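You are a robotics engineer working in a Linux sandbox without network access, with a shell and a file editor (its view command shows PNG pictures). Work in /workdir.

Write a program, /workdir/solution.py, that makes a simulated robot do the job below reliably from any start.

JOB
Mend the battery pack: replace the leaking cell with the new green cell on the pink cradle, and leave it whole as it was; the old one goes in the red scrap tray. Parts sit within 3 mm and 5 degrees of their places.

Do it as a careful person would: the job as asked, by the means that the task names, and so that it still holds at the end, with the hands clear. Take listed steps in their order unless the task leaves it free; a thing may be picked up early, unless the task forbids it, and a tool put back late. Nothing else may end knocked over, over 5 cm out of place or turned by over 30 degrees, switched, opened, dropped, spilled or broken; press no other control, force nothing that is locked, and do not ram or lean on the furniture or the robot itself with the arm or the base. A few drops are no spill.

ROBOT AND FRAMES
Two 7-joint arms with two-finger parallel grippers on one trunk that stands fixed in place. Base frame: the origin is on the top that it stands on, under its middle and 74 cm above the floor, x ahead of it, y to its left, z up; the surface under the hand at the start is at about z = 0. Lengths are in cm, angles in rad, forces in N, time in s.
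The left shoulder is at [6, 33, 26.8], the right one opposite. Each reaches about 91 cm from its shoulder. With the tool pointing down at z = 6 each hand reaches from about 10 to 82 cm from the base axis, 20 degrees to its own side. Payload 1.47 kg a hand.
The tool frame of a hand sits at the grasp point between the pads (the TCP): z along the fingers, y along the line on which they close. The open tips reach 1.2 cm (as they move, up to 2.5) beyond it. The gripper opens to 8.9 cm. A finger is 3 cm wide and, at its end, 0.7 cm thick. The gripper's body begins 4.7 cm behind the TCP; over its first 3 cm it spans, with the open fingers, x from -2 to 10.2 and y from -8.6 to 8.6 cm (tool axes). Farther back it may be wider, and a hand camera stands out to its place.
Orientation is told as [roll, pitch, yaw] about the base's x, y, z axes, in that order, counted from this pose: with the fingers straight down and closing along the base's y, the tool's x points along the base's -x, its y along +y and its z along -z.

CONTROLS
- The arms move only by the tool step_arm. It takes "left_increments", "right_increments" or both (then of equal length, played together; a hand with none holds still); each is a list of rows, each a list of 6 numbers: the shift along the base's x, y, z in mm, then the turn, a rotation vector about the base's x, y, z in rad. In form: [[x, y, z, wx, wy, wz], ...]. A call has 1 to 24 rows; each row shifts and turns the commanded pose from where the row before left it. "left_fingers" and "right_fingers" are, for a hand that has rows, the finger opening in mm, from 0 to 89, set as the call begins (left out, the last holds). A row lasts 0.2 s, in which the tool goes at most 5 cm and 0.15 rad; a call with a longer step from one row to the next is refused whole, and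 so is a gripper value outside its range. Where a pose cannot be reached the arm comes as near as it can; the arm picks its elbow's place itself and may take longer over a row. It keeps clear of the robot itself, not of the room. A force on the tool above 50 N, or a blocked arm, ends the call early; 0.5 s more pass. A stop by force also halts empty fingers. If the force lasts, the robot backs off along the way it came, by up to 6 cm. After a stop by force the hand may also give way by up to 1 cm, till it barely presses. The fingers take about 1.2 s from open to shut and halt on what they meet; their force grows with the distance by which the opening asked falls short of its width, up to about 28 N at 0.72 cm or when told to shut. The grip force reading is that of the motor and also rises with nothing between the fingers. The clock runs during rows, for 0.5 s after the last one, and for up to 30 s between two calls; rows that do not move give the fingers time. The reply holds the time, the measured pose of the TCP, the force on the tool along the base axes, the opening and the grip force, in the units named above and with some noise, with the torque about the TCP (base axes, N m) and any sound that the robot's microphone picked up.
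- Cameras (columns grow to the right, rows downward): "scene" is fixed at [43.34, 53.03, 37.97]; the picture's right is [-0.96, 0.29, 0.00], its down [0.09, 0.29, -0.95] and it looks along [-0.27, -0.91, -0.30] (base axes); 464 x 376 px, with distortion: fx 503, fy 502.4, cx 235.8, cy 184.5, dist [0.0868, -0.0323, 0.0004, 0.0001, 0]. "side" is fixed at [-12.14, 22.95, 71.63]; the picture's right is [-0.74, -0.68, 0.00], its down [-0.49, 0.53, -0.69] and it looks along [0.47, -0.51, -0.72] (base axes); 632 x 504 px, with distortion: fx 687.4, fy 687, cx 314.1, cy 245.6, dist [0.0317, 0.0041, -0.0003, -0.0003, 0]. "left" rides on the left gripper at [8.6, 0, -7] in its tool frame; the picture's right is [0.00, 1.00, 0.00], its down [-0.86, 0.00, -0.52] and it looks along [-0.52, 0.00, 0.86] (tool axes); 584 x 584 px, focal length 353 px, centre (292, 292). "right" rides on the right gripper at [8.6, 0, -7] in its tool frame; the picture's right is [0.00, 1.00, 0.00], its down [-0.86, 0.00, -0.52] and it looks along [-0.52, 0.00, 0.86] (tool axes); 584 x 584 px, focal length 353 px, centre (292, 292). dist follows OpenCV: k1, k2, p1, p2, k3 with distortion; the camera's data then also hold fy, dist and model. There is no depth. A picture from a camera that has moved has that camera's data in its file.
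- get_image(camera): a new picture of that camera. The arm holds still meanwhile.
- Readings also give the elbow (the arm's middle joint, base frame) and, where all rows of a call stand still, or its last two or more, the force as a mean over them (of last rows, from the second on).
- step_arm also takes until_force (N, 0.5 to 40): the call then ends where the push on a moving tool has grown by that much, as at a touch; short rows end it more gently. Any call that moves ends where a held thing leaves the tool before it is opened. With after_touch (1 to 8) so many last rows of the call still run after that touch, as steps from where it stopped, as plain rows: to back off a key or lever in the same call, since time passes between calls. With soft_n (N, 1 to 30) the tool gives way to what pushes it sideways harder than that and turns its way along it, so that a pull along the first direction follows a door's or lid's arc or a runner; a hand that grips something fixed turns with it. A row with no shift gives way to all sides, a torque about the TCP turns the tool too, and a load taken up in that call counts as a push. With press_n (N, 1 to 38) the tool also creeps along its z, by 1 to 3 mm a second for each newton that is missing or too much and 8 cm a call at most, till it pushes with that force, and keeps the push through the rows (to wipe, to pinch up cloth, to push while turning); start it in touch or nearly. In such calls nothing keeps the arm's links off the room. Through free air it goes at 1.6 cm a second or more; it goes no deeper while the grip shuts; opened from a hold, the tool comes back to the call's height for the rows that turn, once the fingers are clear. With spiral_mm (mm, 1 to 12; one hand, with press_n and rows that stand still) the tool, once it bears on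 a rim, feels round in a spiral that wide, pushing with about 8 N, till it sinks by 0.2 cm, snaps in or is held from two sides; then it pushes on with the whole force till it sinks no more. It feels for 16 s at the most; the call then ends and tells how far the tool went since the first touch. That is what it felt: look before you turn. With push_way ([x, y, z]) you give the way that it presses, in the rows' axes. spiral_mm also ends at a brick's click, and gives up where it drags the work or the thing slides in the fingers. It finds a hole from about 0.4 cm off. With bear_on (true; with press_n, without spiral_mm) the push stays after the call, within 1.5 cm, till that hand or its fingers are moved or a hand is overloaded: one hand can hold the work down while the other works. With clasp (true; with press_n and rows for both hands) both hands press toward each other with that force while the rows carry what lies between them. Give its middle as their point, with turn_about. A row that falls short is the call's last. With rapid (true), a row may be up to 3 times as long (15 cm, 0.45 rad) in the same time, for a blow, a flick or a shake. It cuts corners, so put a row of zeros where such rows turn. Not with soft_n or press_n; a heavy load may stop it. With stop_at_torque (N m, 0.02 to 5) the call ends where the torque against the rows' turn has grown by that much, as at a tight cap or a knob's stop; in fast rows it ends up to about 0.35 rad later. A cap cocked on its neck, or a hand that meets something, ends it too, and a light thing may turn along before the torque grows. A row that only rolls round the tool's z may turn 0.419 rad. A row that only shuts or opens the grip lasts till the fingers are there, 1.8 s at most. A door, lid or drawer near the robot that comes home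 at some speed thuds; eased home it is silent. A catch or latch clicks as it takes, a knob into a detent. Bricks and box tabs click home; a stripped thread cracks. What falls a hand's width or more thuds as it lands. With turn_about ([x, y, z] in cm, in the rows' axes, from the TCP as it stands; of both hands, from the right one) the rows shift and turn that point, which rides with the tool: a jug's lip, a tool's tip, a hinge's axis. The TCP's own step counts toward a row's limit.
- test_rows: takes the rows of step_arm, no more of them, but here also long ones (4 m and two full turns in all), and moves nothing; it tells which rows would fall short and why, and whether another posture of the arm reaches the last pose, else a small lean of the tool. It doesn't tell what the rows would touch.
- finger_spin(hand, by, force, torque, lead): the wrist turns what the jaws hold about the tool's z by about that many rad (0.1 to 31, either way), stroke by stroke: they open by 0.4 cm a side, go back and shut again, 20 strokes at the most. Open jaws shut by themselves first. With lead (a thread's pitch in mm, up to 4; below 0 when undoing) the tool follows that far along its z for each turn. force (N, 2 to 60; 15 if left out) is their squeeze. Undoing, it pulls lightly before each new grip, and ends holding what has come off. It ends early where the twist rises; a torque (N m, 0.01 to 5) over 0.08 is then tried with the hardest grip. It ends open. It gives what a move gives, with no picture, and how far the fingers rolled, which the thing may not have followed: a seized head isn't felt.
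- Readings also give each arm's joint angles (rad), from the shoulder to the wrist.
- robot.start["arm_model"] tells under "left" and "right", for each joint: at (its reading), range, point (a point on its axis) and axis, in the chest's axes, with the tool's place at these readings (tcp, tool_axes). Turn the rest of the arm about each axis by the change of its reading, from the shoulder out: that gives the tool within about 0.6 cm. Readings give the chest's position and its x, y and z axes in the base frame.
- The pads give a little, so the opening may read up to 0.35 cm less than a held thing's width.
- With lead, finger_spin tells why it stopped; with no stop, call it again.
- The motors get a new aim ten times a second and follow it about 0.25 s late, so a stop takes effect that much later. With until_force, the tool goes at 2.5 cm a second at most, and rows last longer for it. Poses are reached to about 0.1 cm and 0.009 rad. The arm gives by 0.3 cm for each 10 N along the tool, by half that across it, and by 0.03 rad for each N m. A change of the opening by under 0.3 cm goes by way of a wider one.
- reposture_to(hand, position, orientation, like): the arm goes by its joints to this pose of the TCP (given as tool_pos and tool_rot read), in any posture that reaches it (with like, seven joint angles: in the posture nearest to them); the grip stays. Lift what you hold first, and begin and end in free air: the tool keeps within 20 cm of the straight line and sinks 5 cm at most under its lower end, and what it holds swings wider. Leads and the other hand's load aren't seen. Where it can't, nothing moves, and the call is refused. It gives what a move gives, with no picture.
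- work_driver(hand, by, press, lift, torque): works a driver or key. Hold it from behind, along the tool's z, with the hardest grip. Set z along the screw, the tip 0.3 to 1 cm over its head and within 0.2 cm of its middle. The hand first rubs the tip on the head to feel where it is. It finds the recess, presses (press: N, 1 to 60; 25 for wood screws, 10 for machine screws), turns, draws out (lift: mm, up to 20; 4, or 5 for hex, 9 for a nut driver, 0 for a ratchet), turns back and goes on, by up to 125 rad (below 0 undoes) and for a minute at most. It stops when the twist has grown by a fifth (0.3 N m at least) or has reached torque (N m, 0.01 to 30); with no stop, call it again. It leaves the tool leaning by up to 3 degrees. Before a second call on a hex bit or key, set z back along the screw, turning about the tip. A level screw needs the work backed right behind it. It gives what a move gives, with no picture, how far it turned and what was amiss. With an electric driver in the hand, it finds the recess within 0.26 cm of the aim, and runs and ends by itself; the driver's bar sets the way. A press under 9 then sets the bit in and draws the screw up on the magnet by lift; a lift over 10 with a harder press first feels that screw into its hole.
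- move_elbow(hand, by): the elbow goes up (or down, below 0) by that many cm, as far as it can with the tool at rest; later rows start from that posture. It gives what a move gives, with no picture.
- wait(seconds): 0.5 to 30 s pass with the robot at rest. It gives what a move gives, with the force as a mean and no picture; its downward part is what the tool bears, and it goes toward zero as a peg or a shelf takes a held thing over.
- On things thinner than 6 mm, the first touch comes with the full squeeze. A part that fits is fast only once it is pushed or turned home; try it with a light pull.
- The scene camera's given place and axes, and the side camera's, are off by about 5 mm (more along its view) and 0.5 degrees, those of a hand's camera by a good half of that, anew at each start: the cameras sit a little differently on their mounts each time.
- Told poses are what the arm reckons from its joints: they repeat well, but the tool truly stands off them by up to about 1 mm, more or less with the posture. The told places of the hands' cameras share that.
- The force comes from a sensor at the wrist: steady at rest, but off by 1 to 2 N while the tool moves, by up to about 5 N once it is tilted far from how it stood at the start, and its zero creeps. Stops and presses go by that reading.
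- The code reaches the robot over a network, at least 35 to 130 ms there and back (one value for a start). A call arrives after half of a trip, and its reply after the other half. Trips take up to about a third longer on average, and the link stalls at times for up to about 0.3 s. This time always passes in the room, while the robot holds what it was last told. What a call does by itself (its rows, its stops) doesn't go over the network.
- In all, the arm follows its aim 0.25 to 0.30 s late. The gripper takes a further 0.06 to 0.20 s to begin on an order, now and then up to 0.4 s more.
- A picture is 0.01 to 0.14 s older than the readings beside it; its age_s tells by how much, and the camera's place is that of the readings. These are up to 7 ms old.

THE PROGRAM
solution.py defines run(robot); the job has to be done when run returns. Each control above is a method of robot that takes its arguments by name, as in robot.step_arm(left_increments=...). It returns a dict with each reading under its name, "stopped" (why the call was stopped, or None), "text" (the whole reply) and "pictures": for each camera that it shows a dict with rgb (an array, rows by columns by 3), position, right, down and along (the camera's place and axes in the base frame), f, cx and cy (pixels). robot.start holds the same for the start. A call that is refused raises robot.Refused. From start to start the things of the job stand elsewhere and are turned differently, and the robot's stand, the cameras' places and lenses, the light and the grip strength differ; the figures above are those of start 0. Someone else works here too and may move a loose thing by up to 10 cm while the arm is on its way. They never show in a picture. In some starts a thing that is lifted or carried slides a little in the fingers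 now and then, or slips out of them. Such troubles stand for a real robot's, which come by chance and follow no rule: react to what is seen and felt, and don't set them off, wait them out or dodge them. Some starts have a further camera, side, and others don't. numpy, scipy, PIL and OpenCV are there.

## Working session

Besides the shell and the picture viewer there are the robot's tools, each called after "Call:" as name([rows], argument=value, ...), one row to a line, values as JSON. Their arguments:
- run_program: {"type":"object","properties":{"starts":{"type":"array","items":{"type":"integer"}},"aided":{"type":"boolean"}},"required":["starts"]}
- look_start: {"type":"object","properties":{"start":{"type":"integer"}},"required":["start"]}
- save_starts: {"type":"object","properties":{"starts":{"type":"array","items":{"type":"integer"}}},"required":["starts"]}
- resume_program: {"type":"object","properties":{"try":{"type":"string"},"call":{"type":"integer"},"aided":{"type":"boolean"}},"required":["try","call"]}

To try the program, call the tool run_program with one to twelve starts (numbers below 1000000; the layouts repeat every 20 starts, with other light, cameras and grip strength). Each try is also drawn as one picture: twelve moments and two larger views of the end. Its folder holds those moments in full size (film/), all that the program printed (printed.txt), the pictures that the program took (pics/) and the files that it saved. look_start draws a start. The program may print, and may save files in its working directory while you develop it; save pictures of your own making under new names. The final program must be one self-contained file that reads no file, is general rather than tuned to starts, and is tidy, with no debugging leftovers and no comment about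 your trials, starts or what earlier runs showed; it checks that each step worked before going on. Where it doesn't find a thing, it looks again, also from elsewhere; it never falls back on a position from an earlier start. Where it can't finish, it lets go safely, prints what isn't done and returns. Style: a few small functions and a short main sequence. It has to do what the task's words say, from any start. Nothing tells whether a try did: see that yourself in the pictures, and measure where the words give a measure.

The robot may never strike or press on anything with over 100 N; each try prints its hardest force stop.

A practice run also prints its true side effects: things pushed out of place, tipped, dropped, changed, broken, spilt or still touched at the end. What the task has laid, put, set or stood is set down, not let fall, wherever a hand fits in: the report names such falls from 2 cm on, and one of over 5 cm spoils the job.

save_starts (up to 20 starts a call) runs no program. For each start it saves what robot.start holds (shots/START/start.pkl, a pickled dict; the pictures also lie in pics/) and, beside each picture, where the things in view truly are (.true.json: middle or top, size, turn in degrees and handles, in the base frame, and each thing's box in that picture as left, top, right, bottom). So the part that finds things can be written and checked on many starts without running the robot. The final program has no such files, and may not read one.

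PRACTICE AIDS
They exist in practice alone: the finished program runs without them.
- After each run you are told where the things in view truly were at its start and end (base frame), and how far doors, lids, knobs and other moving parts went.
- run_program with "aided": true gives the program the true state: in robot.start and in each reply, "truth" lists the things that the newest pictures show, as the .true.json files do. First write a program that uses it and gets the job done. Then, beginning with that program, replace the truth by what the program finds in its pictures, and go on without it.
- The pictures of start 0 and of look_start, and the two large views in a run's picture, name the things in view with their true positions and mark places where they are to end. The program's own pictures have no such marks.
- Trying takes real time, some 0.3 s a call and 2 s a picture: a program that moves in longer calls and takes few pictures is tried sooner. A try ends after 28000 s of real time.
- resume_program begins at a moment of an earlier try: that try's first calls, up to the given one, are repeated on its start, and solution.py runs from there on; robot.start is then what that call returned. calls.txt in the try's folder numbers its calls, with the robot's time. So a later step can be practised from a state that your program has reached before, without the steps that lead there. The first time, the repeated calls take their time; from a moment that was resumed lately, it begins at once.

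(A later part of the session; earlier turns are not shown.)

```bash
cd /workdir && cat runs/009_start0/log.txt | cut -c1-220 | head -120
```

```text
  2     3 park_helper 
  3     5  ## reposture_to the right forearm leant on something, up to 114 N
  3     5  ## reposture_to stopped (right hand): the arm was blocked; the commanded pose is now the measured one
  3     5  joints [-0.04, -0.41, -0.197, 1.58, 0.225, 2.103, 2.194]
  4     7 ## step_arm the right forearm leant on something, up to 7 N
  4     7 attempt  calibrate
  4     7  calibrate 
  4     7   search  lid
  6    11    ## step_arm the right forearm leant on something, up to 7 N
  7    12    ## step_arm the right forearm leant on something, up to 7 N
  8    12    fit v1 lid 0.89 (28.52 -11.55 0.98|0.000 0.000 1.569) err [ 0.22 -0.55  0.03] yaw -90.0 tilt 0
  8    12   fit v1 shell 0.70 (28.70 -11.40 0.00|0.000 0.000 1.562) err [ 0.39 -0.4  -0.  ] yaw -90.0 tilt 0
 10    15   ## step_arm the right forearm leant on something, up to 7 N
 11    16   ## step_arm the right forearm leant on something, up to 7 N
 14    17   ## step_arm the right forearm leant on something, up to 7 N
 15    18   ## step_arm the right forearm leant on something, up to 6 N
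 18    22   ## step_arm the right forearm leant on something, up to 7 N
 19    23   ## step_arm the right forearm leant on something, up to 7 N
 22    27   ## step_arm the right forearm leant on something, up to 8 N
 23    28   ## step_arm the right forearm leant on something, up to 7 N
 24    28 attempt  search new cell
 24    28  search  new cell
 26    34   ## step_arm the right forearm leant on something, up to 7 N
 27    36   ## step_arm the right forearm leant on something, up to 7 N
 28    37   ## step_arm the right forearm leant on something, up to 7 N
 29    37   fit v6 green cell 0.96 (14.92 -15.41 0.90|0.000 0.000 4.385) err [ 0.02 -0.11  0.  ] yaw -109.0 tilt 0
 29    37 attempt  open_pack
 29    37  free_spot  lid
 31    38   ## step_arm the right forearm leant on something, up to 7 N
 32    39   ## step_arm the right forearm leant on something, up to 7 N
 33    39   -> (18.40 -31.60 0.00|0.000 0.000 1.570)
 33    39  grip  lid True
 33    39   locate  lid True
 35    45    ## step_arm the right forearm leant on something, up to 7 N
 36    48    ## step_arm the right forearm leant on something, up to 7 N
 37    49    ## step_arm the right forearm leant on something, up to 7 N
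 38    49    fit v8 lid 1.00 (28.26 -11.00 0.98|0.000 0.000 1.570) err [-0.04 -0.    0.03] yaw -90.0 tilt 0
 39    50   ## step_arm the right forearm leant on something, up to 7 N
 39    50   settle left (28.26 -11.00 5.38|0.000 0.000 4.711)
 40    51    ## step_arm the right forearm leant on something, up to 7 N
 41    52    ## step_arm the right forearm leant on something, up to 7 N
 42    53    ## step_arm the right forearm leant on something, up to 7 N
 43    54    ## step_arm the right forearm leant on something, up to 7 N
 43    54    at (28.21 -11.04 5.44|0.005 -0.002 4.712) [-0.3, -0.3, 0.0]
 43    54   lower left (28.26 -11.00 3.58|0.000 0.000 4.711) 4
 44    57    ## step_arm the right forearm leant on something, up to 7 N
 44    57    -> False
 44    57    at (28.22 -11.06 3.50|-0.002 0.000 4.712) [-0.2, -0.1, 0.1]
 45    58   ## step_arm the right forearm leant on something, up to 7 N
 45    58   in_hand (-0.02 -0.02 -2.58|0.000 0.000 3.141) 5.88
 46    59  ## reposture_to the right forearm leant on something, up to 26 N
 46    59  ## reposture_to stopped (right hand): the arm was blocked; the commanded pose is now the measured one
 46    59  joints [-0.038, -0.41, -0.197, 1.583, 0.236, 2.105, 2.182]
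 47    63  ## step_arm the right forearm leant on something, up to 6 N
 47    63  lower right (29.01 -23.90 3.68|0.312 0.000 1.570) 4
 48    65   -> True
 48    65   at (29.01 -23.92 4.24|0.314 -0.002 1.567) [0.1, -0.6, 1.0]
 50    69  ## step_arm heard: pop
 51    70  park_helper 
 52    73   joints [1.71, 0.271, -1.908, 1.133, 0.295, 2.082, 1.51]
 52    73  set_down  (18.40 -31.60 0.00|0.000 0.000 1.570)
 53    74   !! Trouble('there is no clear way for the hand')
 53    74  free_hands 
 53    74   set_down  (28.26 -11.00 0.98|0.000 0.000 1.570) 2.30
 55    76    check_hold 
 56    76     fit v9 lid 1.00 (28.21 -10.89 4.29|0.002 -0.007 1.569) err [0.01 0.   0.04] yaw -90.0 tilt 0
 56    76     -> False
 56    76     in_hand (-0.08 -0.06 -2.52|-0.000 -0.007 3.140) 5.88
 56    76    settle left (28.32 -11.07 5.80|-0.000 -0.007 4.713)
 59    78     at (28.34 -11.07 5.81|-0.004 -0.009 4.712) [-0.4, -0.1, -0.5]
 59    78    check_hold 
 60    78     fit v10 lid 1.00 (28.28 -11.06 3.24|0.004 0.003 1.568) err [-0.01 -0.06  0.09] yaw -90.0 tilt 1
 60    78     -> True
 60    78     in_hand (-0.03 -0.05 -2.57|0.000 -0.006 3.139) 5.88
 60    78    lower left (28.30 -11.02 3.05|-0.000 -0.006 4.713)
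 61    81     -> True
 61    81     at (28.36 -11.08 4.26|0.004 -0.014 4.719) [-0.3, 0.3, 0.8]
 61    81    -> 0.71
 61    81   release  (28.26 -11.00 0.98|0.000 0.000 1.570)
 63    84  free_spot  lid
 68    94   -> (18.40 -31.60 0.00|0.000 0.000 1.570)
 68    94  grip  lid True
 68    94   locate  lid True
 73   104    fit v12 lid 0.81 (28.24 -11.01 0.98|0.000 0.000 1.567) err [-0.06 -0.01 -0.07] yaw -90.0 tilt 0
 74   105   settle left (28.24 -11.01 5.38|0.000 0.000 4.709)
 78   108    at (28.22 -11.04 5.38|0.000 0.000 4.712) [-0.2, -0.2, 0.3]
 78   108   lower left (28.24 -11.01 3.58|0.000 0.000 4.709) 4
 79   111    -> False
 79   111    at (28.24 -10.97 3.63|0.000 0.000 4.704) [-0.2, -0.5, 0.1]
 80   113   in_hand (0.04 -0.00 -2.67|0.000 0.000 3.146) 5.92
 81   115  joints [2.288, 0.761, -2.059, 2.658, 0.661, 1.354, 1.248]
 82   116  lower right (28.96 -23.91 3.68|0.313 0.000 1.567) 4
 83   118   -> True
 83   118   at (29.00 -23.87 4.22|0.311 -0.002 1.562) [-0.4, 0.2, 0.6]
 86   124  park_helper 
 87   126   joints [1.99, 0.131, -1.983, 1.141, 0.14, 2.049, 1.642]
 87   126  set_down  (18.40 -31.60 0.00|0.000 0.000 1.570)
 88   128   !! Trouble('there is no clear way for the hand')
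 88   128  free_hands 
 88   128   set_down  (28.24 -11.01 0.98|0.000 0.000 1.567) 2.30
 90   129    check_hold 
 91   129     fit v13 lid 1.00 (28.16 -10.95 4.29|-0.000 -0.006 1.568) err [-0.04  0.04  0.04] yaw -90.0 tilt 0
 91   129     -> False
 91   129     in_hand (0.00 -0.06 -2.49|-0.000 -0.006 3.147) 5.92
 91   129    settle left (28.30 -10.99 5.77|0.000 -0.006 4.703)
 95   132     at (28.25 -10.99 5.77|-0.002 0.000 4.702) [-0.2, 0.5, -0.6]
 95   132    check_hold 
 96   132     fit v14 lid 1.00 (28.21 -10.99 3.24|0.002 -0.004 1.566) err [ 0.01  0.   -0.01] yaw -90.0 tilt 0
 96   132     -> True
 96   132     in_hand (0.00 -0.04 -2.53|0.000 -0.004 3.147) 5.92
 96   132    lower left (28.28 -11.00 3.01|0.000 -0.004 4.703)
 97   136     -> True
 97   136     at (28.30 -11.00 3.69|-0.005 -0.005 4.702) [-1.0, -0.1, 1.3]
 97   136    -> 0.18
 97   136   release  (28.24 -11.01 0.98|0.000 0.000 1.567)
 99   139  free_spot  lid
104   148   -> (18.40 -31.60 0.00|0.000 0.000 1.567)
104   148  grip  lid True
104   148   locate  lid True
109   158    fit v16 lid 0.72 (28.25 -11.05 0.98|0.000 0.000 1.566) err [-0.05 -0.05 -0.07] yaw -90.0 tilt 0
```

```bash
cd /workdir && cat core.py
```

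```text
"""Mend the battery pack: open it, swap the leaking cell for the new one and build it up again.

The left hand does the work, guided by its camera; the right hand holds the shell down
while the lid is pulled off. Lengths are in cm, angles in rad, poses are 4 x 4 matrices.
"""
from dataclasses import dataclass

import cv2
import numpy as np
from scipy import ndimage
from scipy.optimize import least_squares
from scipy.spatial.transform import Rotation


class Trouble(Exception):
    """A step did not work out."""


# ------------------------------------------------------------------ geometry

def pose(x=0.0, y=0.0, z=0.0, roll=0.0, pitch=0.0, yaw=0.0):
    frame = np.eye(4)
    frame[:3, :3] = Rotation.from_euler("xyz", [roll, pitch, yaw]).as_matrix()
    frame[:3, 3] = x, y, z
    return frame


def numbers(frame):
    """The arguments of pose() for a frame, with the yaw inside the left wrist's range."""
    roll, pitch, yaw = Rotation.from_matrix(frame[:3, :3]).as_euler("xyz")
    return np.r_[frame[:3, 3], roll, pitch, (yaw + 1.2) % (2 * np.pi) - 1.2]


def apply(frame, points):
    return np.asarray(points) @ frame[:3, :3].T + frame[:3, 3]


def relative(base, frame):
    return np.linalg.inv(base) @ frame


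def apart(a, b):
    """Distance and angle between two poses."""
    gap = relative(a, b)
    return np.linalg.norm(gap[:3, 3]), Rotation.from_matrix(gap[:3, :3]).magnitude()


def near(a, b, distance, angle):
    return np.all(np.less(apart(a, b), (distance, angle)))


def at_height(frame, z):
    return pose(z=z - frame[2, 3]) @ frame


def path(stops, pace=3.5):
    """Poses, one row apart, along straight lines through the stops."""
    frames = [stops[0]]
    for a, b in zip(stops, stops[1:]):
        change = numbers(b) - numbers(a)
        count = int(max(np.linalg.norm(change[:3]) / pace, np.abs(change[3:]).sum() / 0.14)) + 1
        frames += [pose(*numbers(a) + change * (i + 1) / count) for i in range(count)]
    return frames


def rows_along(frames):
    return [np.r_[10 * (b - a)[:3, 3], Rotation.from_matrix(b[:3, :3] @ a[:3, :3].T).as_rotvec()].tolist()
            for a, b in zip(frames, frames[1:])]


def box(length, width, foot, top, x=0.0):
    """A box, as the function that gives its silhouette from an eye."""
    corners = np.array([[x + i * length / 2, j * width / 2, z]
                        for i in (-1, 1) for j in (-1, 1) for z in (foot, top)])

    def silhouette(eye, project):
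        return corners[cv2.convexHull(project(corners).astype(np.float32), returnPoints=False).ravel()]
    return silhouette


def sleeve(start, end, radius=0.9):
    """A cylinder's wall along x, as the function that gives its silhouette from an eye."""
    def silhouette(eye, project):
        spread = np.arccos(radius / max(np.hypot(eye[1], eye[2]), 1.1 * radius))
        angles = np.arctan2(eye[2], eye[1]) + np.linspace(-spread, spread, 11)
        return np.array([[x, radius * np.cos(a), radius * np.sin(a)]
                         for x, arc in ((start, angles), (end, angles[::-1])) for a in arc])
    return silhouette


# ------------------------------------------------------------------ the pack and its parts
# A part's x runs along the pack, away from the connector; the fingers close along its y.

@dataclass(eq=False)
class Thing:
    name: str
    model: list              # (shape, colour cue) pairs
    top: float               # height of what is seen of it, over its origin
    rest: float = 0.0        # height of its origin when it lies on the table
    width: float = 0.0       # between the fingers
    grasp: float = 0.0       # height of the tool over its origin
    room: tuple = (0, 0)     # table space for it and the fingers
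    reversible: bool = True  # looks the same after half a turn
    frame: np.ndarray = None


SHELL = [(box(21.6, 5.9, 0, 0.92), "dark"), (box(2.6, 3.0, 0.2, 1.6, -12.1), "dark"),
         (box(1.25, 2.34, 1.66, 1.66, -12.82), "warm")]
LID = [(box(13.0, 3.6, 2.5, 2.5), "white")]
BOARD = [(box(11.6, 2.2, 0, 0.16), "blue"), (box(3.2, 2.2, 0.6, 0.6), "white"),
         (box(1.2, 1.8, 0.16, 0.56, -5.05), "white")]
CLAMP = [(box(2.0, 5.1, 1.0, 1.4), "white")]
NEW_CELL = [(sleeve(-3.2, 2.4), "green"), (sleeve(2.4, 3.2), "red")]
OLD_CELL = [(sleeve(-3.2, 2.4), "warm"), (sleeve(2.4, 3.2), "red")]
TRAY = [(box(12.0, 9.0, 1.0, 2.2), "red")]

HALF_TURN = pose(yaw=np.pi)
LID_SEAT = pose(z=0.98)
BOARD_SEAT = pose(z=2.5)
CLAMP_SEATS = [pose(x, z=1.1) for x in (-3.45, 3.45)]
CELL_SEATS = [pose(x, y, 1.2, yaw=yaw) for x in (-6.9, 0, 6.9) for y, yaw in ((1.7, np.pi), (-1.7, 0))]
CONNECTOR = (-12.9, 0, 1.7)

CARRY = 6.8  # tool height at which a held part clears everything on the table
LOOKOUTS = [pose(x, y, z, pitch=0.35, yaw=np.pi / 2)
            for x, y, z in ((25, -21, 29), (17, -14, 22), (31, -6, 24), (29, -32, 20))]

GRID = 0.2
TABLE = np.stack(np.meshgrid(np.arange(-6, 58, GRID), np.arange(-52, 16, GRID), 0, indexing="ij"), -1)[:, :, 0]
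ROBOT_FEET = [(0, 0), (6, -33)]

# ------------------------------------------------------------------ seeing

CUES = {
    "white": lambda r, g, b: np.minimum(np.minimum(r, g), b),
    "dark": lambda r, g, b: -1.5 * np.minimum((g + b) / 2, 0.7),
    "green": lambda r, g, b: 2 * np.maximum(g - np.maximum(r, b), 0),
    "red": lambda r, g, b: 2 * np.maximum(r + b - 2 * np.maximum(g, b), 0),
    "blue": lambda r, g, b: 3 * np.maximum(b - g, 0),
    "warm": lambda r, g, b: 3 * np.maximum(np.minimum(r, g) - b, 0),
}
LYING = np.array([1, 1, 0, 0, 0, 0.3])  # how freely a fit may change each of the six numbers of a pose
HELD = np.array([1, 0.1, 0.3, 0, 0.1, 0.01])


class View:
    """A picture of the hand camera, with the place it was taken from."""

    def __init__(self, picture, tool, opening, mount, white):
        self.rgb = cv2.GaussianBlur((picture["rgb"] / white).astype(np.float32), (0, 0), 0.9)
        self.cues = {name: cue(*cv2.split(self.rgb)) for name, cue in CUES.items()}
        self.told = np.eye(4)
        self.told[:3] = np.column_stack([picture[key] for key in ("right", "down", "along", "position")])
        self.focal, self.centre = picture["f"], np.array([picture["cx"], picture["cy"]]) - 0.5
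        self.tool, self.opening, self.mount = tool, opening, mount

    def project(self, points):
        local = apply(np.linalg.inv(self.told @ self.mount), points)
        return local[..., :2] / np.maximum(local[..., 2:], 0.5) * self.focal + self.centre

    def eye(self, frame):
        return relative(frame, self.told @ self.mount)[:3, 3]

    def sees(self, points):
        """Which points lie in the picture and are not behind the gripper."""
        eye = self.eye(self.tool)
        rays = apply(np.linalg.inv(self.tool), points) - eye
        seen = (np.abs(self.project(points) - self.centre) < self.centre - 4).all(-1)
        for x in (-1.6, 0, 1.6):
            share = (x - eye[0]) / np.maximum(rays[..., 0], 1e-3)
            aside = np.abs(eye[1] + share * rays[..., 1]) - self.opening / 2
            height = eye[2] + share * rays[..., 2]
            finger = (aside > 0.05) & (height > -2.6) & (aside < 1.6 + 3 * np.maximum(height, 0))
            seen &= ~((share < 1) & (finger | (height > 4.2)))
        return seen


def sample(image, pixels):
    return cv2.remap(image, pixels.astype(np.float32), None, cv2.INTER_LINEAR, borderMode=cv2.BORDER_REPLICATE)


def outline(shape, eye, project, most=160):
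    """Points spread along a shape's silhouette, and their outward normals in the picture."""
    loop = shape(eye, project)
    pixels = project(loop)
    sides = np.roll(pixels, -1, 0) - pixels
    lengths = np.linalg.norm(sides, axis=1) + 1e-9
    ends = np.cumsum(lengths)
    count = int(np.clip(ends[-1] / 4, 8, most))
    along = (np.arange(count) + 0.5) * ends[-1] / count
    i = np.searchsorted(ends, along)
    share = ((ends[i] - along) / lengths[i])[:, None]
    outward = np.sign(cv2.contourArea(pixels.astype(np.float32), True)) * np.array([1, -1])
    return share * loop[i] + (1 - share) * np.roll(loop, -1, 0)[i], sides[i, ::-1] * outward / lengths[i, None]


def match_edges(view, model, frame, reach):
    """Rows of (outline point, its normal, the edge found along that normal, whether there is one)."""
    steps = np.arange(-reach - 1, reach + 1.1, 0.25)
    found = []
    for shape, cue in model:
        points, normals = outline(shape, view.eye(frame), lambda p: view.project(apply(frame, p)))
        pixels = view.project(apply(frame, points))
        profile = sample(view.cues[cue], pixels[:, None] + steps[:, None] * normals[:, None])
        fall = profile[:, :-8] - profile[:, 8:]
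        peak = (fall >= np.roll(fall, 1, 1)) & (fall >= np.roll(fall, -1, 1))
        best = np.argmax(fall * peak / (1 + (steps[4:-4] / reach) ** 2), axis=1)
        strong = fall[np.arange(len(best)), best] > 0.04
        edges = pixels + steps[4 + best, None] * normals
        found.append(np.c_[points, normals, edges, strong][view.sees(apply(frame, points))])
    return np.vstack(found)


def edge_errors(view, matches, frame):
    gaps = view.project(apply(frame, matches[:, :3])) - matches[:, 5:7]
    return (gaps * matches[:, 3:5]).sum(1) * matches[:, 7]


def fit(view, model, frame, freedom=LYING):
    """Move a model onto its edges in the picture; give the share of its outline found, and its pose."""
    for reach in (14, 8, 4, 3):
        matches = match_edges(view, model, frame, reach)
        if len(matches) < 20:
            return 0.0, frame
        shift = least_squares(lambda s: np.r_[edge_errors(view, matches, frame @ pose(*s * freedom)), s],
                              np.zeros(6), loss="cauchy", f_scale=reach / 4, max_nfev=8).x
        frame = frame @ pose(*shift * freedom)
    return np.mean((np.abs(edge_errors(view, matches, frame)) < 1.3) * matches[:, 7]), frame


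def best_fit(view, model, guesses, freedom=LYING):
    return max((fit(view, model, guess, freedom) for guess in guesses), key=lambda result: result[0])


def candidates(view, thing, z, allowed):
    """The likeliest poses at height z, from sliding the thing's outline over a top view of the table."""
    plane = TABLE + [0, 0, z + thing.top]
    pixels, seen, pad = view.project(plane), view.sees(plane), 80
    maps = {cue: np.pad(sample(view.cues[cue], pixels), pad, "edge") for _, cue in thing.model}
    yaws = np.arange(0, 2 * np.pi, np.pi / 30)
    scores = np.zeros((len(yaws), *seen.shape), np.float32)
    for score, yaw in zip(scores, yaws):
        for shape, cue in thing.model:
            def from_above(points):
                return apply(pose(yaw=yaw), points)[:, :2] / GRID + pad
            points, normals = outline(shape, (0, 0, 100), from_above, most=28)
            for point, normal in zip(from_above(points), normals):
                inner, outer = (maps[cue][i:i + seen.shape[0], j:j + seen.shape[1]]
                                for i, j in np.rint([point - 1.8 * normal, point + 1.8 * normal]).astype(int))
                score += np.clip(inner - outer, -0.1, 0.2)
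    best, poses = scores.max(0) * seen * allowed, []
    for _ in range(4):
        i, j = np.unravel_index(best.argmax(), best.shape)
        poses.append(pose(*TABLE[i, j, :2], z, yaw=yaws[scores[:, i, j].argmax()]))
        best[distance_from(TABLE[i, j]) < 1.5] = 0
    return poses


def distance_from(point):
    return np.linalg.norm(TABLE[..., :2] - np.asarray(point)[:2], axis=-1)


def footprint(frame, length, width):
    return (np.abs(apply(np.linalg.inv(frame), TABLE)[..., :2]) < [length / 2, width / 2]).all(-1)


def map_table(view, pack):
    """Where the mat is bare, where the table is, and how high the leaflet and the robot stand over it."""
    colour = cv2.GaussianBlur(sample(view.rgb, view.project(TABLE)), (0, 0), 1)
    light = colour.mean(-1) + 1e-3
    r, g, b = cv2.split(colour / light[..., None])
    seen, ahead = view.sees(TABLE), TABLE[..., 0] - pack[0, 3]
    mat = seen & (g - r > 0.15) & (b - g > 0) & (b - g < 0.3) & (light > 0.25)
    plain = seen & (np.ptp([r, g, b], axis=0) < 0.17) & (light > 0.4)
    patches, _ = ndimage.label(plain & (ahead > 6))
    leaflet = (patches > 0) & (np.bincount(patches.ravel())[patches] * GRID ** 2 > 80)
    heights = 1.4 * GRID * np.cumsum(np.maximum.accumulate(leaflet), axis=0)
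    for foot in ROBOT_FEET:
        heights[distance_from(foot) < 7.5] = 14
    return mat, plain & (ahead < 0) & (TABLE[..., 0] > 4) & (heights == 0), heights


# ------------------------------------------------------------------ moving

class Hand:
    def __init__(self, robot, side):
        self.robot, self.side, self.reply = robot, side, robot.start

    def read(self, name):
        return self.reply[f"{self.side}_{name}"]

    @property
    def frame(self):
        return pose(*self.read("tool_pos"), *self.read("tool_rot"))

    def step(self, rows, opening=None, **options):
        """Play rows; tell whether they all ran."""
        if opening is not None:
            options[f"{self.side}_fingers"] = float(np.clip(10 * opening, 0, 89))
        for i in range(0, len(rows), 24):
            self.reply = self.robot.step_arm(**{f"{self.side}_increments": rows[i:i + 24]}, **options)
            if self.reply["stopped"]:
                return False
        return True

    def stay(self, rows=2, opening=None, **options):
        self.step([[0.0] * 6] * rows, opening, **options)

    def move(self, *stops, opening=None, pace=3.5):
        self.step(rows_along(path([self.frame, *stops], pace)), opening)
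        if not near(self.frame, stops[-1], 0.7, 0.06):
            raise Trouble(f"the {self.side} hand did not get where it should")

    def settle(self, target):
        for _ in range(4):
            if not near(self.frame, target, 0.05, 0.007):
                self.move(target)

    def lower(self, target, force=3.0):
        """Go gently toward a pose; tell whether something was touched on the way."""
        return not self.step(rows_along(path([self.frame, target], 0.2)), until_force=force)

    def rise(self, z=CARRY):
        if self.frame[2, 3] < z - 0.2:
            self.move(at_height(self.frame, z), pace=1.0)

    def reposture(self, target, like):
        place = numbers(target).tolist()
        self.reply = self.robot.reposture_to(hand=self.side, position=place[:3], orientation=place[3:], like=like)

    def reaches(self, stops):
        frames = path([self.frame, *stops], 1.2)
        rows = rows_along(frames[:-1:len(frames) // 24 + 1] + frames[-1:])
        return "fall short" not in self.robot.test_rows(**{f"{self.side}_increments": rows})["text"]


class Bench:
    """The two hands, and what is known of the things before them."""

    def __init__(self, robot):
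        self.robot, self.hand, self.helper = robot, Hand(robot, "left"), Hand(robot, "right")
        self.mount, self.white = np.eye(4), np.full(3, 180.0)
        self.heights = np.zeros(TABLE.shape[:2])
        self.held = self.in_hand = None
        self.shell = Thing("shell", SHELL, top=1.0, reversible=False)
        self.tray = Thing("scrap tray", TRAY, top=2.0)
        self.lid = Thing("lid", LID, top=2.5, rest=LID_SEAT[2, 3], width=5.9, grasp=2.6, room=(23, 9))
        self.board = Thing("guard board", BOARD, top=0.3, width=2.2, grasp=2.58, room=(13.5, 6), reversible=False)
        self.clamps = [Thing("cell clamp", CLAMP, top=1.3, width=5.1, grasp=2.92, room=(4.5, 9))
                       for _ in CLAMP_SEATS]
        self.new_cell, self.old_cell = (
            Thing(name, model, top=0.0, rest=0.9, width=1.8, grasp=2.25, room=(8.5, 6), reversible=False)
            for name, model in (("new cell", NEW_CELL), ("leaking cell", OLD_CELL)))

    # Getting about

    def clear(self, frame):
        """Whether the gripper and its camera, at this pose, stay off the leaflet and the robot's feet."""
        points = apply(frame, [(-10.5, -2, 5), (-10.5, 2, 5), (0, -7.5, 4), (0, 7.5, 4), (5, 0, 8)])
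        cells = ((points - TABLE[0, 0]) / GRID)[:, :2].T
        return np.all(points[:, 2] > ndimage.map_coordinates(self.heights, cells, order=0, mode="nearest") + 1)

    def route(self, target):
        """Stops that lead to a pose, turning where there is room; None if there is no such way."""
        here = self.hand.frame
        spots = [here, target] + ([] if self.shell.frame is None else [at_height(self.shell.frame, CARRY)])
        for spot in spots:
            stops = [pose(*spot[:3, 3], *numbers(frame)[3:]) for frame in (here, target)] + [target]
            if apart(here, target)[1] < 0.4:
                stops = [target]
            if all(map(self.clear, path([here, *stops])[2:])) and self.hand.reaches(stops):
                return stops
        return None

    def travel(self, *targets, opening=None):
        """Go over everything on the table to the first of these poses that can be reached."""
        self.hand.rise()
        for target in targets:
            stops = self.route(target)
            if stops:
                return self.hand.move(*stops, opening=None if self.held else opening)
        raise Trouble("there is no clear way for the hand")

    def park_helper(self):
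        self.helper.reposture(pose(44, -26, 54, yaw=np.pi / 2), [1.9, 0.3, -2.0, 1.25, 0.3, 1.95, 1.45])

    # Looking

    def look(self):
        picture = self.robot.get_image(camera="left")["pictures"]["left"]
        return View(picture, self.hand.frame, self.hand.read("gripper_width"), self.mount, self.white)

    def look_from(self, *targets, opening=8.9):
        self.travel(*targets, opening=opening)
        self.hand.stay(1)
        return self.look()

    def search(self, thing):
        """Look over the whole table for a thing, from one place after another."""
        allowed = np.ones(TABLE.shape[:2], bool)
        if thing is self.new_cell:
            allowed = ~footprint(self.shell.frame, 22, 6)
        for lookout in LOOKOUTS:
            view = self.look_from(lookout)
            share, frame = best_fit(view, thing.model, candidates(view, thing, thing.rest, allowed))
            if share > 0.55:
                if thing.reversible and thing.frame is not None and apart(frame, thing.frame)[1] > np.pi / 2:
                    frame = frame @ HALF_TURN
                thing.frame = frame
                return view
        raise Trouble(f"the {thing.name} is nowhere to be seen")

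    def locate(self, thing, turned=False):
        """Bring the hand over a thing and measure its pose from there; search for it if it is gone."""
        for _ in range(5):
            over = pose(*thing.frame[:2, 3], CARRY, yaw=numbers(thing.frame)[5])
            if thing is self.shell:
                over = over @ pose(-4.6, z=0.6)
            ways = [over @ HALF_TURN, over] if turned else [over, over @ HALF_TURN]
            view = self.look_from(*ways, opening=thing.width + 1.4 if thing.width else 8.9)
            share, frame = fit(view, thing.model, thing.frame)
            if share < 0.45:
                self.search(thing)
                continue
            steady, thing.frame = near(frame, thing.frame, 0.5, 0.1), frame
            if steady:
                return view
        raise Trouble(f"the {thing.name} cannot be made out")

    def calibrate(self):
        """Find the closed pack, and learn from its label how the camera sits and what white looks like."""
        view = self.search(self.lid)
        ends = [at_height(self.lid.frame, 0) @ turn for turn in (np.eye(4), HALF_TURN)]
        self.shell.frame = best_fit(view, SHELL, ends)[1]
        label = np.stack(np.meshgrid(np.linspace(-6, 6, 60), np.linspace(-1.6, 1.6, 16), 2.5), -1)[:, :, 0]
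        tint = np.percentile(sample(view.rgb, view.project(apply(self.lid.frame, label))), 90, axis=(0, 1))
        self.white, view.rgb = self.white * tint, view.rgb / tint.astype(np.float32)
        self.heights = map_table(view, self.shell.frame)[2]
        views = [self.look_from(self.shell.frame @ pose(x, y, z, yaw=yaw)) for x, y, z, yaw in
                 ((-2.5, 0, 9, 0), (3, -3, 14, 0), (0, -3, 10, np.pi / 2), (2, 0, 8, np.pi))]
        guess, spread, state = self.shell.frame @ LID_SEAT, np.r_[[0.3] * 3, [0.006] * 3, 1, 1, 0.05], np.zeros(9)

        def lid_at(values):
            *mount, x, y, yaw = values * spread
            for each in views:
                each.mount = pose(*mount)
            return guess @ pose(x, y, yaw=yaw)

        def errors(values):
            lid = lid_at(values)
            return np.concatenate([edge_errors(*pair, lid) for pair in zip(views, matches)] + [values])

        for reach in (30, 16, 8, 4, 3):
            matches = [match_edges(each, LID, lid_at(state), reach) for each in views]
            state = least_squares(errors, state, loss="soft_l1", f_scale=reach / 5).x
        if np.median(np.abs(errors(state))) > 0.8 or min(np.mean(each[:, 7]) for each in matches) < 0.7:
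            raise Trouble("the pictures of the pack do not agree")
        self.lid.frame, self.mount = lid_at(state), views[0].mount
        self.shell.frame = at_height(self.lid.frame, 0)

    def free_spot(self, thing):
        """A bare place near the pack to lay a part aside."""
        for lookout in LOOKOUTS:
            mat, table, self.heights = map_table(self.look_from(lookout), self.shell.frame)
            taken = ndimage.binary_opening(~(mat | table), iterations=2)
            for other in (self.lid, self.board, *self.clamps, self.new_cell):
                if other is not thing and other.frame is not None and other.frame[2, 3] < other.rest + 0.2:
                    taken |= footprint(other.frame, other.room[0] - 1, other.room[1] - 1)
            places = []
            for turn in (0, np.pi / 2):
                yaw = numbers(self.shell.frame)[5] - turn
                kernel = footprint(pose(*TABLE[70, 70], yaw=yaw), *thing.room)[:141, :141]
                blocked = cv2.filter2D(np.float32(taken), -1, np.float32(kernel)) > 0.5
                margin = np.minimum(GRID * ndimage.distance_transform_edt(~blocked), 1.5)
                unwanted = mat if thing is self.lid else table * (2 if thing.model is CLAMP else 0)
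                cost = distance_from(thing.frame[:2, 3]) - 3 * margin + 6 * unwanted + 4 * turn + 1e3 * blocked
                places.append((cost.min(), pose(*TABLE.reshape(-1, 3)[cost.argmin()][:2], thing.rest, yaw=yaw)))
            cost, place = min(places, key=lambda each: each[0])
            if cost < 100:
                return place
        raise Trouble(f"there is no room to lay the {thing.name} aside")

    def find_leak(self):
        """The seat of the one cell in the open pack that is brown instead of green."""
        for x in (-1, -4, 2):
            view = self.look_from(self.shell.frame @ pose(x, z=12))
            stripe = [[(along, across, 0.8) for along in np.linspace(-1.6, 1.6, 12)] for across in (-0.3, 0, 0.3)]
            rust = [sample(view.cues["warm"] - view.cues["green"],
                           view.project(apply(self.shell.frame @ seat, stripe))).mean() for seat in CELL_SEATS]
            if max(rust) > 0:
                return CELL_SEATS[np.argmax(rust)]
        raise Trouble("no leaking cell is to be seen")

    # Handling

    def grip(self, thing, turned=False):
        self.locate(thing, turned)
        grasps = [thing.frame @ pose(z=thing.grasp, yaw=yaw) for yaw in (0, np.pi)]
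        grasp = min(grasps, key=lambda frame: apart(frame, self.hand.frame)[1])
        self.hand.move(pose(z=1.8) @ grasp, opening=thing.width + 0.8)
        self.hand.settle(pose(z=1.8) @ grasp)
        self.hand.lower(grasp, force=4)
        if self.hand.frame[2, 3] > grasp[2, 3] + 0.3:
            raise Trouble(f"the fingers do not get down beside the {thing.name}")
        self.hand.stay(opening=thing.width - 1.3)
        self.held, self.in_hand = thing, relative(self.hand.frame, thing.frame)
        if not self.holding():
            raise Trouble(f"the fingers did not close on the {thing.name}")

    def holding(self):
        return self.held is not None and abs(self.hand.read("gripper_width") - self.held.width) < 0.4

    def check_hold(self):
        """See how the part sits in the fingers now; tell whether that is as before."""
        if not self.holding():
            raise Trouble(f"the {self.held.name} slipped out of the fingers")
        view = self.look()
        before = view.tool @ self.in_hand
        share, frame = best_fit(view, self.held.model, [before @ pose(x) for x in (0, -0.6, 0.6)], HELD)
        if share < 0.4:
            raise Trouble(f"the {self.held.name} sits badly in the fingers")
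        self.in_hand = relative(view.tool, frame)
        return near(frame, before, 0.08, 0.03)

    def set_down(self, goal, above=0.5):
        """Carry the held part to a pose and lower it till it bears; give how much too high it stands."""
        self.travel(at_height(goal @ np.linalg.inv(self.in_hand), CARRY))
        self.check_hold()
        for _ in range(3):
            self.hand.settle(pose(z=above) @ goal @ np.linalg.inv(self.in_hand))
            if self.check_hold():
                break
        if not self.hand.lower(pose(z=-0.5) @ goal @ np.linalg.inv(self.in_hand)):
            raise Trouble(f"there is nothing under the {self.held.name}")
        return (self.hand.frame @ self.in_hand - goal)[2, 3]

    def release(self, frame):
        thing, self.held = self.held, None
        thing.frame = frame
        self.hand.stay(opening=thing.width + 0.7)
        self.hand.rise()

    def free_hands(self):
        """After a failed step: lay down what is still held where it came from, and lift the hand."""
        if self.holding():
            self.set_down(self.held.frame, above=2.3)
        if self.held:
            self.release(self.held.frame)
        self.hand.rise()


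# ------------------------------------------------------------------ the steps of the job

def hold_shell_down(bench):
    """Press the right hand's shut fingers on the connector, leaning away from that arm's own foot."""
    helper, tip = bench.helper, apply(bench.shell.frame, CONNECTOR)
    lean = np.clip((34 - np.linalg.norm(tip[:2] - ROBOT_FEET[1])) / 32, 0, 0.7)
    contact = pose(*tip, roll=lean, yaw=numbers(bench.shell.frame)[5]) @ pose(z=2.5)
    helper.reposture(pose(y=-1, z=8) @ contact, [1.9, 0.35, -1.8, 2.75, 0.45, 1.3, 1.35])
    helper.move(pose(z=1.2) @ contact)
    if not helper.lower(pose(z=-0.4) @ contact, force=4):
        raise Trouble("the connector is not under the right hand")
    helper.stay(5, press_n=15, bear_on=True, push_way=[0, 0, -1])


def unlatch_lid(bench):
    hand, lid = bench.hand, bench.lid
    bench.grip(lid, turned=True)
    bench.shell.frame = at_height(lid.frame, 0)
    try:
        hold_shell_down(bench)
        hand.step([[0, 0, 1.5, 0, 0, 0]] * 9)
    finally:
        if bench.helper.frame[2, 3] < CARRY:
            bench.helper.move(pose(y=-0.3, z=1) @ bench.helper.frame, pose(y=-2, z=8) @ bench.helper.frame)
        bench.park_helper()


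def open_pack(bench):
    bench.lid.rest = 0.0
    spot = bench.free_spot(bench.lid)
    unlatch_lid(bench)
    bench.set_down(spot)
    bench.release(spot)
    bench.locate(bench.shell)


def lay_aside(bench, thing, seat):
    thing.frame = bench.shell.frame @ seat
    spot = bench.free_spot(thing)
    bench.grip(thing)
    bench.set_down(spot)
    bench.release(spot)


def scrap(bench, seat):
    cell, tray = bench.old_cell, bench.tray
    cell.frame = bench.shell.frame @ seat
    bench.search(tray)
    bench.grip(cell, turned=seat[0, 0] < 0)
    away = tray.frame[:2, 3] - (6, 33)
    tool = pose(yaw=np.pi / 2)
    if np.linalg.norm(away) > 66:
        tool = pose(roll=0.45, yaw=np.pi)
    goal = pose(*tray.frame[:2, 3], 1.3, *numbers(tool @ bench.in_hand)[3:])
    bench.set_down(goal, above=1.0)
    bench.hand.move(pose(z=0.2) @ bench.hand.frame)
    bench.release(goal)


def install(bench, thing, seat, above):
    if thing is bench.lid:
        bench.locate(bench.shell)
    bench.grip(thing, turned=seat[0, 0] < 0)
    for _ in range(3):
        if thing is not bench.lid:
            bench.locate(bench.shell)
        if bench.set_down(bench.shell.frame @ seat, above) < 0.35:
            break
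    else:
        raise Trouble(f"the {thing.name} does not go into its place")
    if thing is bench.lid:
        bench.hand.stay(8, press_n=20)
    bench.release(bench.shell.frame @ seat)


def attempt(bench, step, *arguments):
    for tries_left in (2, 1, 0):
        try:
            return step(bench, *arguments)
        except (Trouble, bench.robot.Refused) as trouble:
            print(f"Setback: {trouble}")
            bench.free_hands()
            if not tries_left:
                raise


def run(robot):
    bench = Bench(robot)
    bench.hand.move(at_height(bench.hand.frame, 33))
    bench.helper.move(at_height(bench.helper.frame, 40), opening=0)
    bench.park_helper()
    bench.hand.move(pose(30, -8, 33))
    attempt(bench, Bench.calibrate)
    attempt(bench, Bench.search, bench.new_cell)
    attempt(bench, open_pack)
    leak = attempt(bench, Bench.find_leak)
    clamps = [(clamp, seat) for clamp, seat in zip(bench.clamps, CLAMP_SEATS) if apart(seat, leak)[0] < 5]
    for part, seat in [(bench.board, BOARD_SEAT)] + clamps:
        attempt(bench, lay_aside, part, seat)
    attempt(bench, scrap, leak)
    attempt(bench, install, bench.new_cell, leak, 2.0)
    for clamp, seat in clamps:
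        attempt(bench, install, clamp, seat, 2.3)
    attempt(bench, install, bench.board, BOARD_SEAT, 0.9)
    attempt(bench, install, bench.lid, LID_SEAT, 2.3)
    bench.look_from(LOOKOUTS[0])
```

```bash
cd /workdir && cat dev/tail.py; cat dev/util.py; cat mont.py; ls; ls runs
```

```text
# ---- development harness (not part of the final program)
import sys, time, traceback, pickle
np.set_printoptions(precision=2, suppress=True, linewidth=220)
_log = open("log.txt", "w", buffering=1); _depth = [0]; _n = [0]; _truth = [None]; _calls = [0]; _t = [0]
def _p(*a): print(f"{_calls[0]:3d} {_t[0]:5.0f} " + " " * _depth[0] + " ".join(map(str, a)), file=_log)
def _s(v):
    if isinstance(v, np.ndarray) and v.shape == (4, 4): return "(%.2f %.2f %.2f|%.3f %.3f %.3f)" % tuple(numbers(v))
    if isinstance(v, Thing): return v.name
    if isinstance(v, (Bench, View)): return ""
    if isinstance(v, Hand): return v.side
    if isinstance(v, (list, tuple)): return "[" + " ".join(map(_s, v)) + "]"
    if isinstance(v, float): return "%.2f" % v
    return getattr(v, "__name__", str(v))
def _wrap(f):
    def g(*a, **k):
        _p(f.__name__, *map(_s, a), *map(_s, k.values())); _depth[0] += 1
        try:
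            r = f(*a, **k)
            if r is not None and _s(r): _p("->", _s(r))
            if f.__name__ in ("lower", "settle"): _p("at", _s(a[0].frame), a[0].read("ft_force"))
            if f.__name__ in ("grip", "check_hold"): _p("in_hand", _s(a[0].in_hand), a[0].hand.read("gripper_width"))
            return r
        except Exception as e:
            if not hasattr(e, "_seen"): _p("!!", repr(e)); e._seen = 1
            raise
        finally: _depth[0] -= 1
    g.__name__ = f.__name__
    return g
for _k, _v in list(vars(Bench).items()):
    if callable(_v) and _k not in ("__init__", "clear", "route", "look", "look_from", "holding", "travel", "others"): setattr(Bench, _k, _wrap(_v))
for _k in ("lower", "settle"): setattr(Hand, _k, _wrap(getattr(Hand, _k)))
attempt = _wrap(attempt)
_names = {id(SHELL): "shell", id(LID): "lid", id(BOARD): "board", id(CLAMP): "clamp", id(NEW_CELL): "green cell", id(OLD_CELL): "leaking", id(TRAY): "red scrap"}
_mid = {"shell": (-1.3, 0, 1.5), "lid": (0, 0, 1.25), "board": (0, 0, .3), "clamp": (0, 0, .7), "red scrap": (0, 0, 1.1)}
_quiet = [0]; _fits = []
def _fitwrap(f):
    def g(view, model, guess, *a):
        _quiet[0] += 1
        try: r = f(view, model, guess, *a)
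        finally: _quiet[0] -= 1
        if not _quiet[0] and r[1] is not None:
            n = _names.get(id(model), "?"); c = apply(r[1], _mid.get(n, (0, 0, 0))); e = ""
            ts = [t for t in view.truth or [] if n in t["name"] and "centre" in t]
            if ts:
                t = min(ts, key=lambda t: np.linalg.norm(c - t["centre"])); e = f"err {c - t['centre']} yaw {t['yaw']} tilt {t['tilt']}"
            _p("fit", f"v{view.n}", n, "%.2f" % r[0], _s(r[1]), e)
            _fits.append((view.n, n, r[0], r[1])); pickle.dump(_fits, open("fits.pkl", "wb"))
        return r
    return g
fit = _fitwrap(fit); best_fit = _fitwrap(best_fit)
_init = View.__init__; _views = {}
def _vinit(self, picture, *a):
    _init(self, picture, *a); _n[0] += 1; self.n = _n[0]; self.truth = _truth[0]
    _views[self.n] = ({k: v for k, v in picture.items() if k != "rgb"}, a, self.truth); pickle.dump(_views, open("views.pkl", "wb"))
View.__init__ = _vinit
class _Robot:
    def __init__(s, r): s.r = r; s.start = r.start; s.Refused = r.Refused
    def __getattr__(s, name):
        def call(**k):
            _calls[0] += 1
            r = getattr(s.r, name)(**k); _t[0] = r.get("t", _t[0])
            t = r.get("truth"); _truth[0] = t["things"] if isinstance(t, dict) else t
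            for l in r["text"].split("\n"):
                if l and not l.startswith(("left_", "right_", "t:", "chest", "taken", "every row", "left joints", "right joints", "hardest", "stops so far")) and "as much as was asked" not in l: _p("##", name, l[:170])
            if name == "reposture_to": _p("joints", r[k["hand"] + "_joint angles"])
            return r
        return call
_run = run
def run(robot):
    t0 = time.time()
    try: _run(_Robot(robot))
    except Exception: _p(traceback.format_exc()); print("EXC", traceback.format_exc()[-300:])
    _p("real", time.time() - t0, "cpu", time.process_time())
import json,cv2,numpy as np
def load(V,f,mount=None,white=(170,170,170),opening=8.9):
    p=json.load(open(f+'.json')); p['rgb']=cv2.imread(f+'.png')[...,::-1]
    cam=np.eye(4); cam[:3]=np.column_stack([p[k] for k in("right","down","along","position")])
    rel=np.eye(4); rel[:3]=np.column_stack([[0,1,0],[.856,0,.517],[.517,0,-.856],[-8.63,0,6.97]])
    return V.View(p,cam@np.linalg.inv(rel),opening,np.eye(4) if mount is None else mount,white)
def six(T):
    from scipy.spatial.transform import Rotation
    return np.r_[T[:3,3],Rotation.from_matrix(T[:3,:3]).as_euler('xyz')].round(3)
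def draw(V,view,items,s=2,gain=190):
    im=cv2.resize(np.clip(view.rgb[...,::-1]*gain,0,255).astype(np.uint8),None,fx=s,fy=s,interpolation=cv2.INTER_CUBIC)
    for model,T in items:
        m=V.match_edges(view,model,T,3); e=V.edge_errors(view,m,T)
        for p,ok in zip(view.project(V.apply(T,m[:,:3])),(abs(e)<1.2)&(m[:,7]>0)):
            cv2.circle(im,tuple(int(round(v)) for v in (p+.5)*s-.5),1,(0,255,255) if ok else (255,0,255),-1)
    return im[::-1,::-1]
import sys,cv2,numpy as np,glob
# mont.py out cols size files...
out,cols,size=sys.argv[1],int(sys.argv[2]),int(sys.argv[3])
ims=[]
for f in sys.argv[4:]:
    im=cv2.imread(f)
    if im.shape[0]==im.shape[1]: im=im[::-1,::-1]
    s=size/max(im.shape[:2]); im=cv2.resize(im,None,fx=s,fy=s,interpolation=cv2.INTER_CUBIC if s>1 else cv2.INTER_AREA)
    c=np.zeros((size,size,3),np.uint8); c[:im.shape[0],:im.shape[1]]=im[:size,:size]
    cv2.putText(c,f.replace('runs/','').replace('/pics','').replace('.png',''),(3,12),0,.4,(0,255,255),1)
    ims.append(c)
while len(ims)%cols: ims.append(ims[0]*0)
cv2.imwrite('pics/'+out+'.png',np.vstack([np.hstack(ims[i:i+cols]) for i in range(0,len(ims),cols)]))
core.py
dev
mont.py
pics
runs
shots
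solution.py
start0
summ.py
002_start0
003_start0
004_start0
005_start0
006_start0
007_start14
007_start17
007_start8
007_start9
008_start14
009_start0
```

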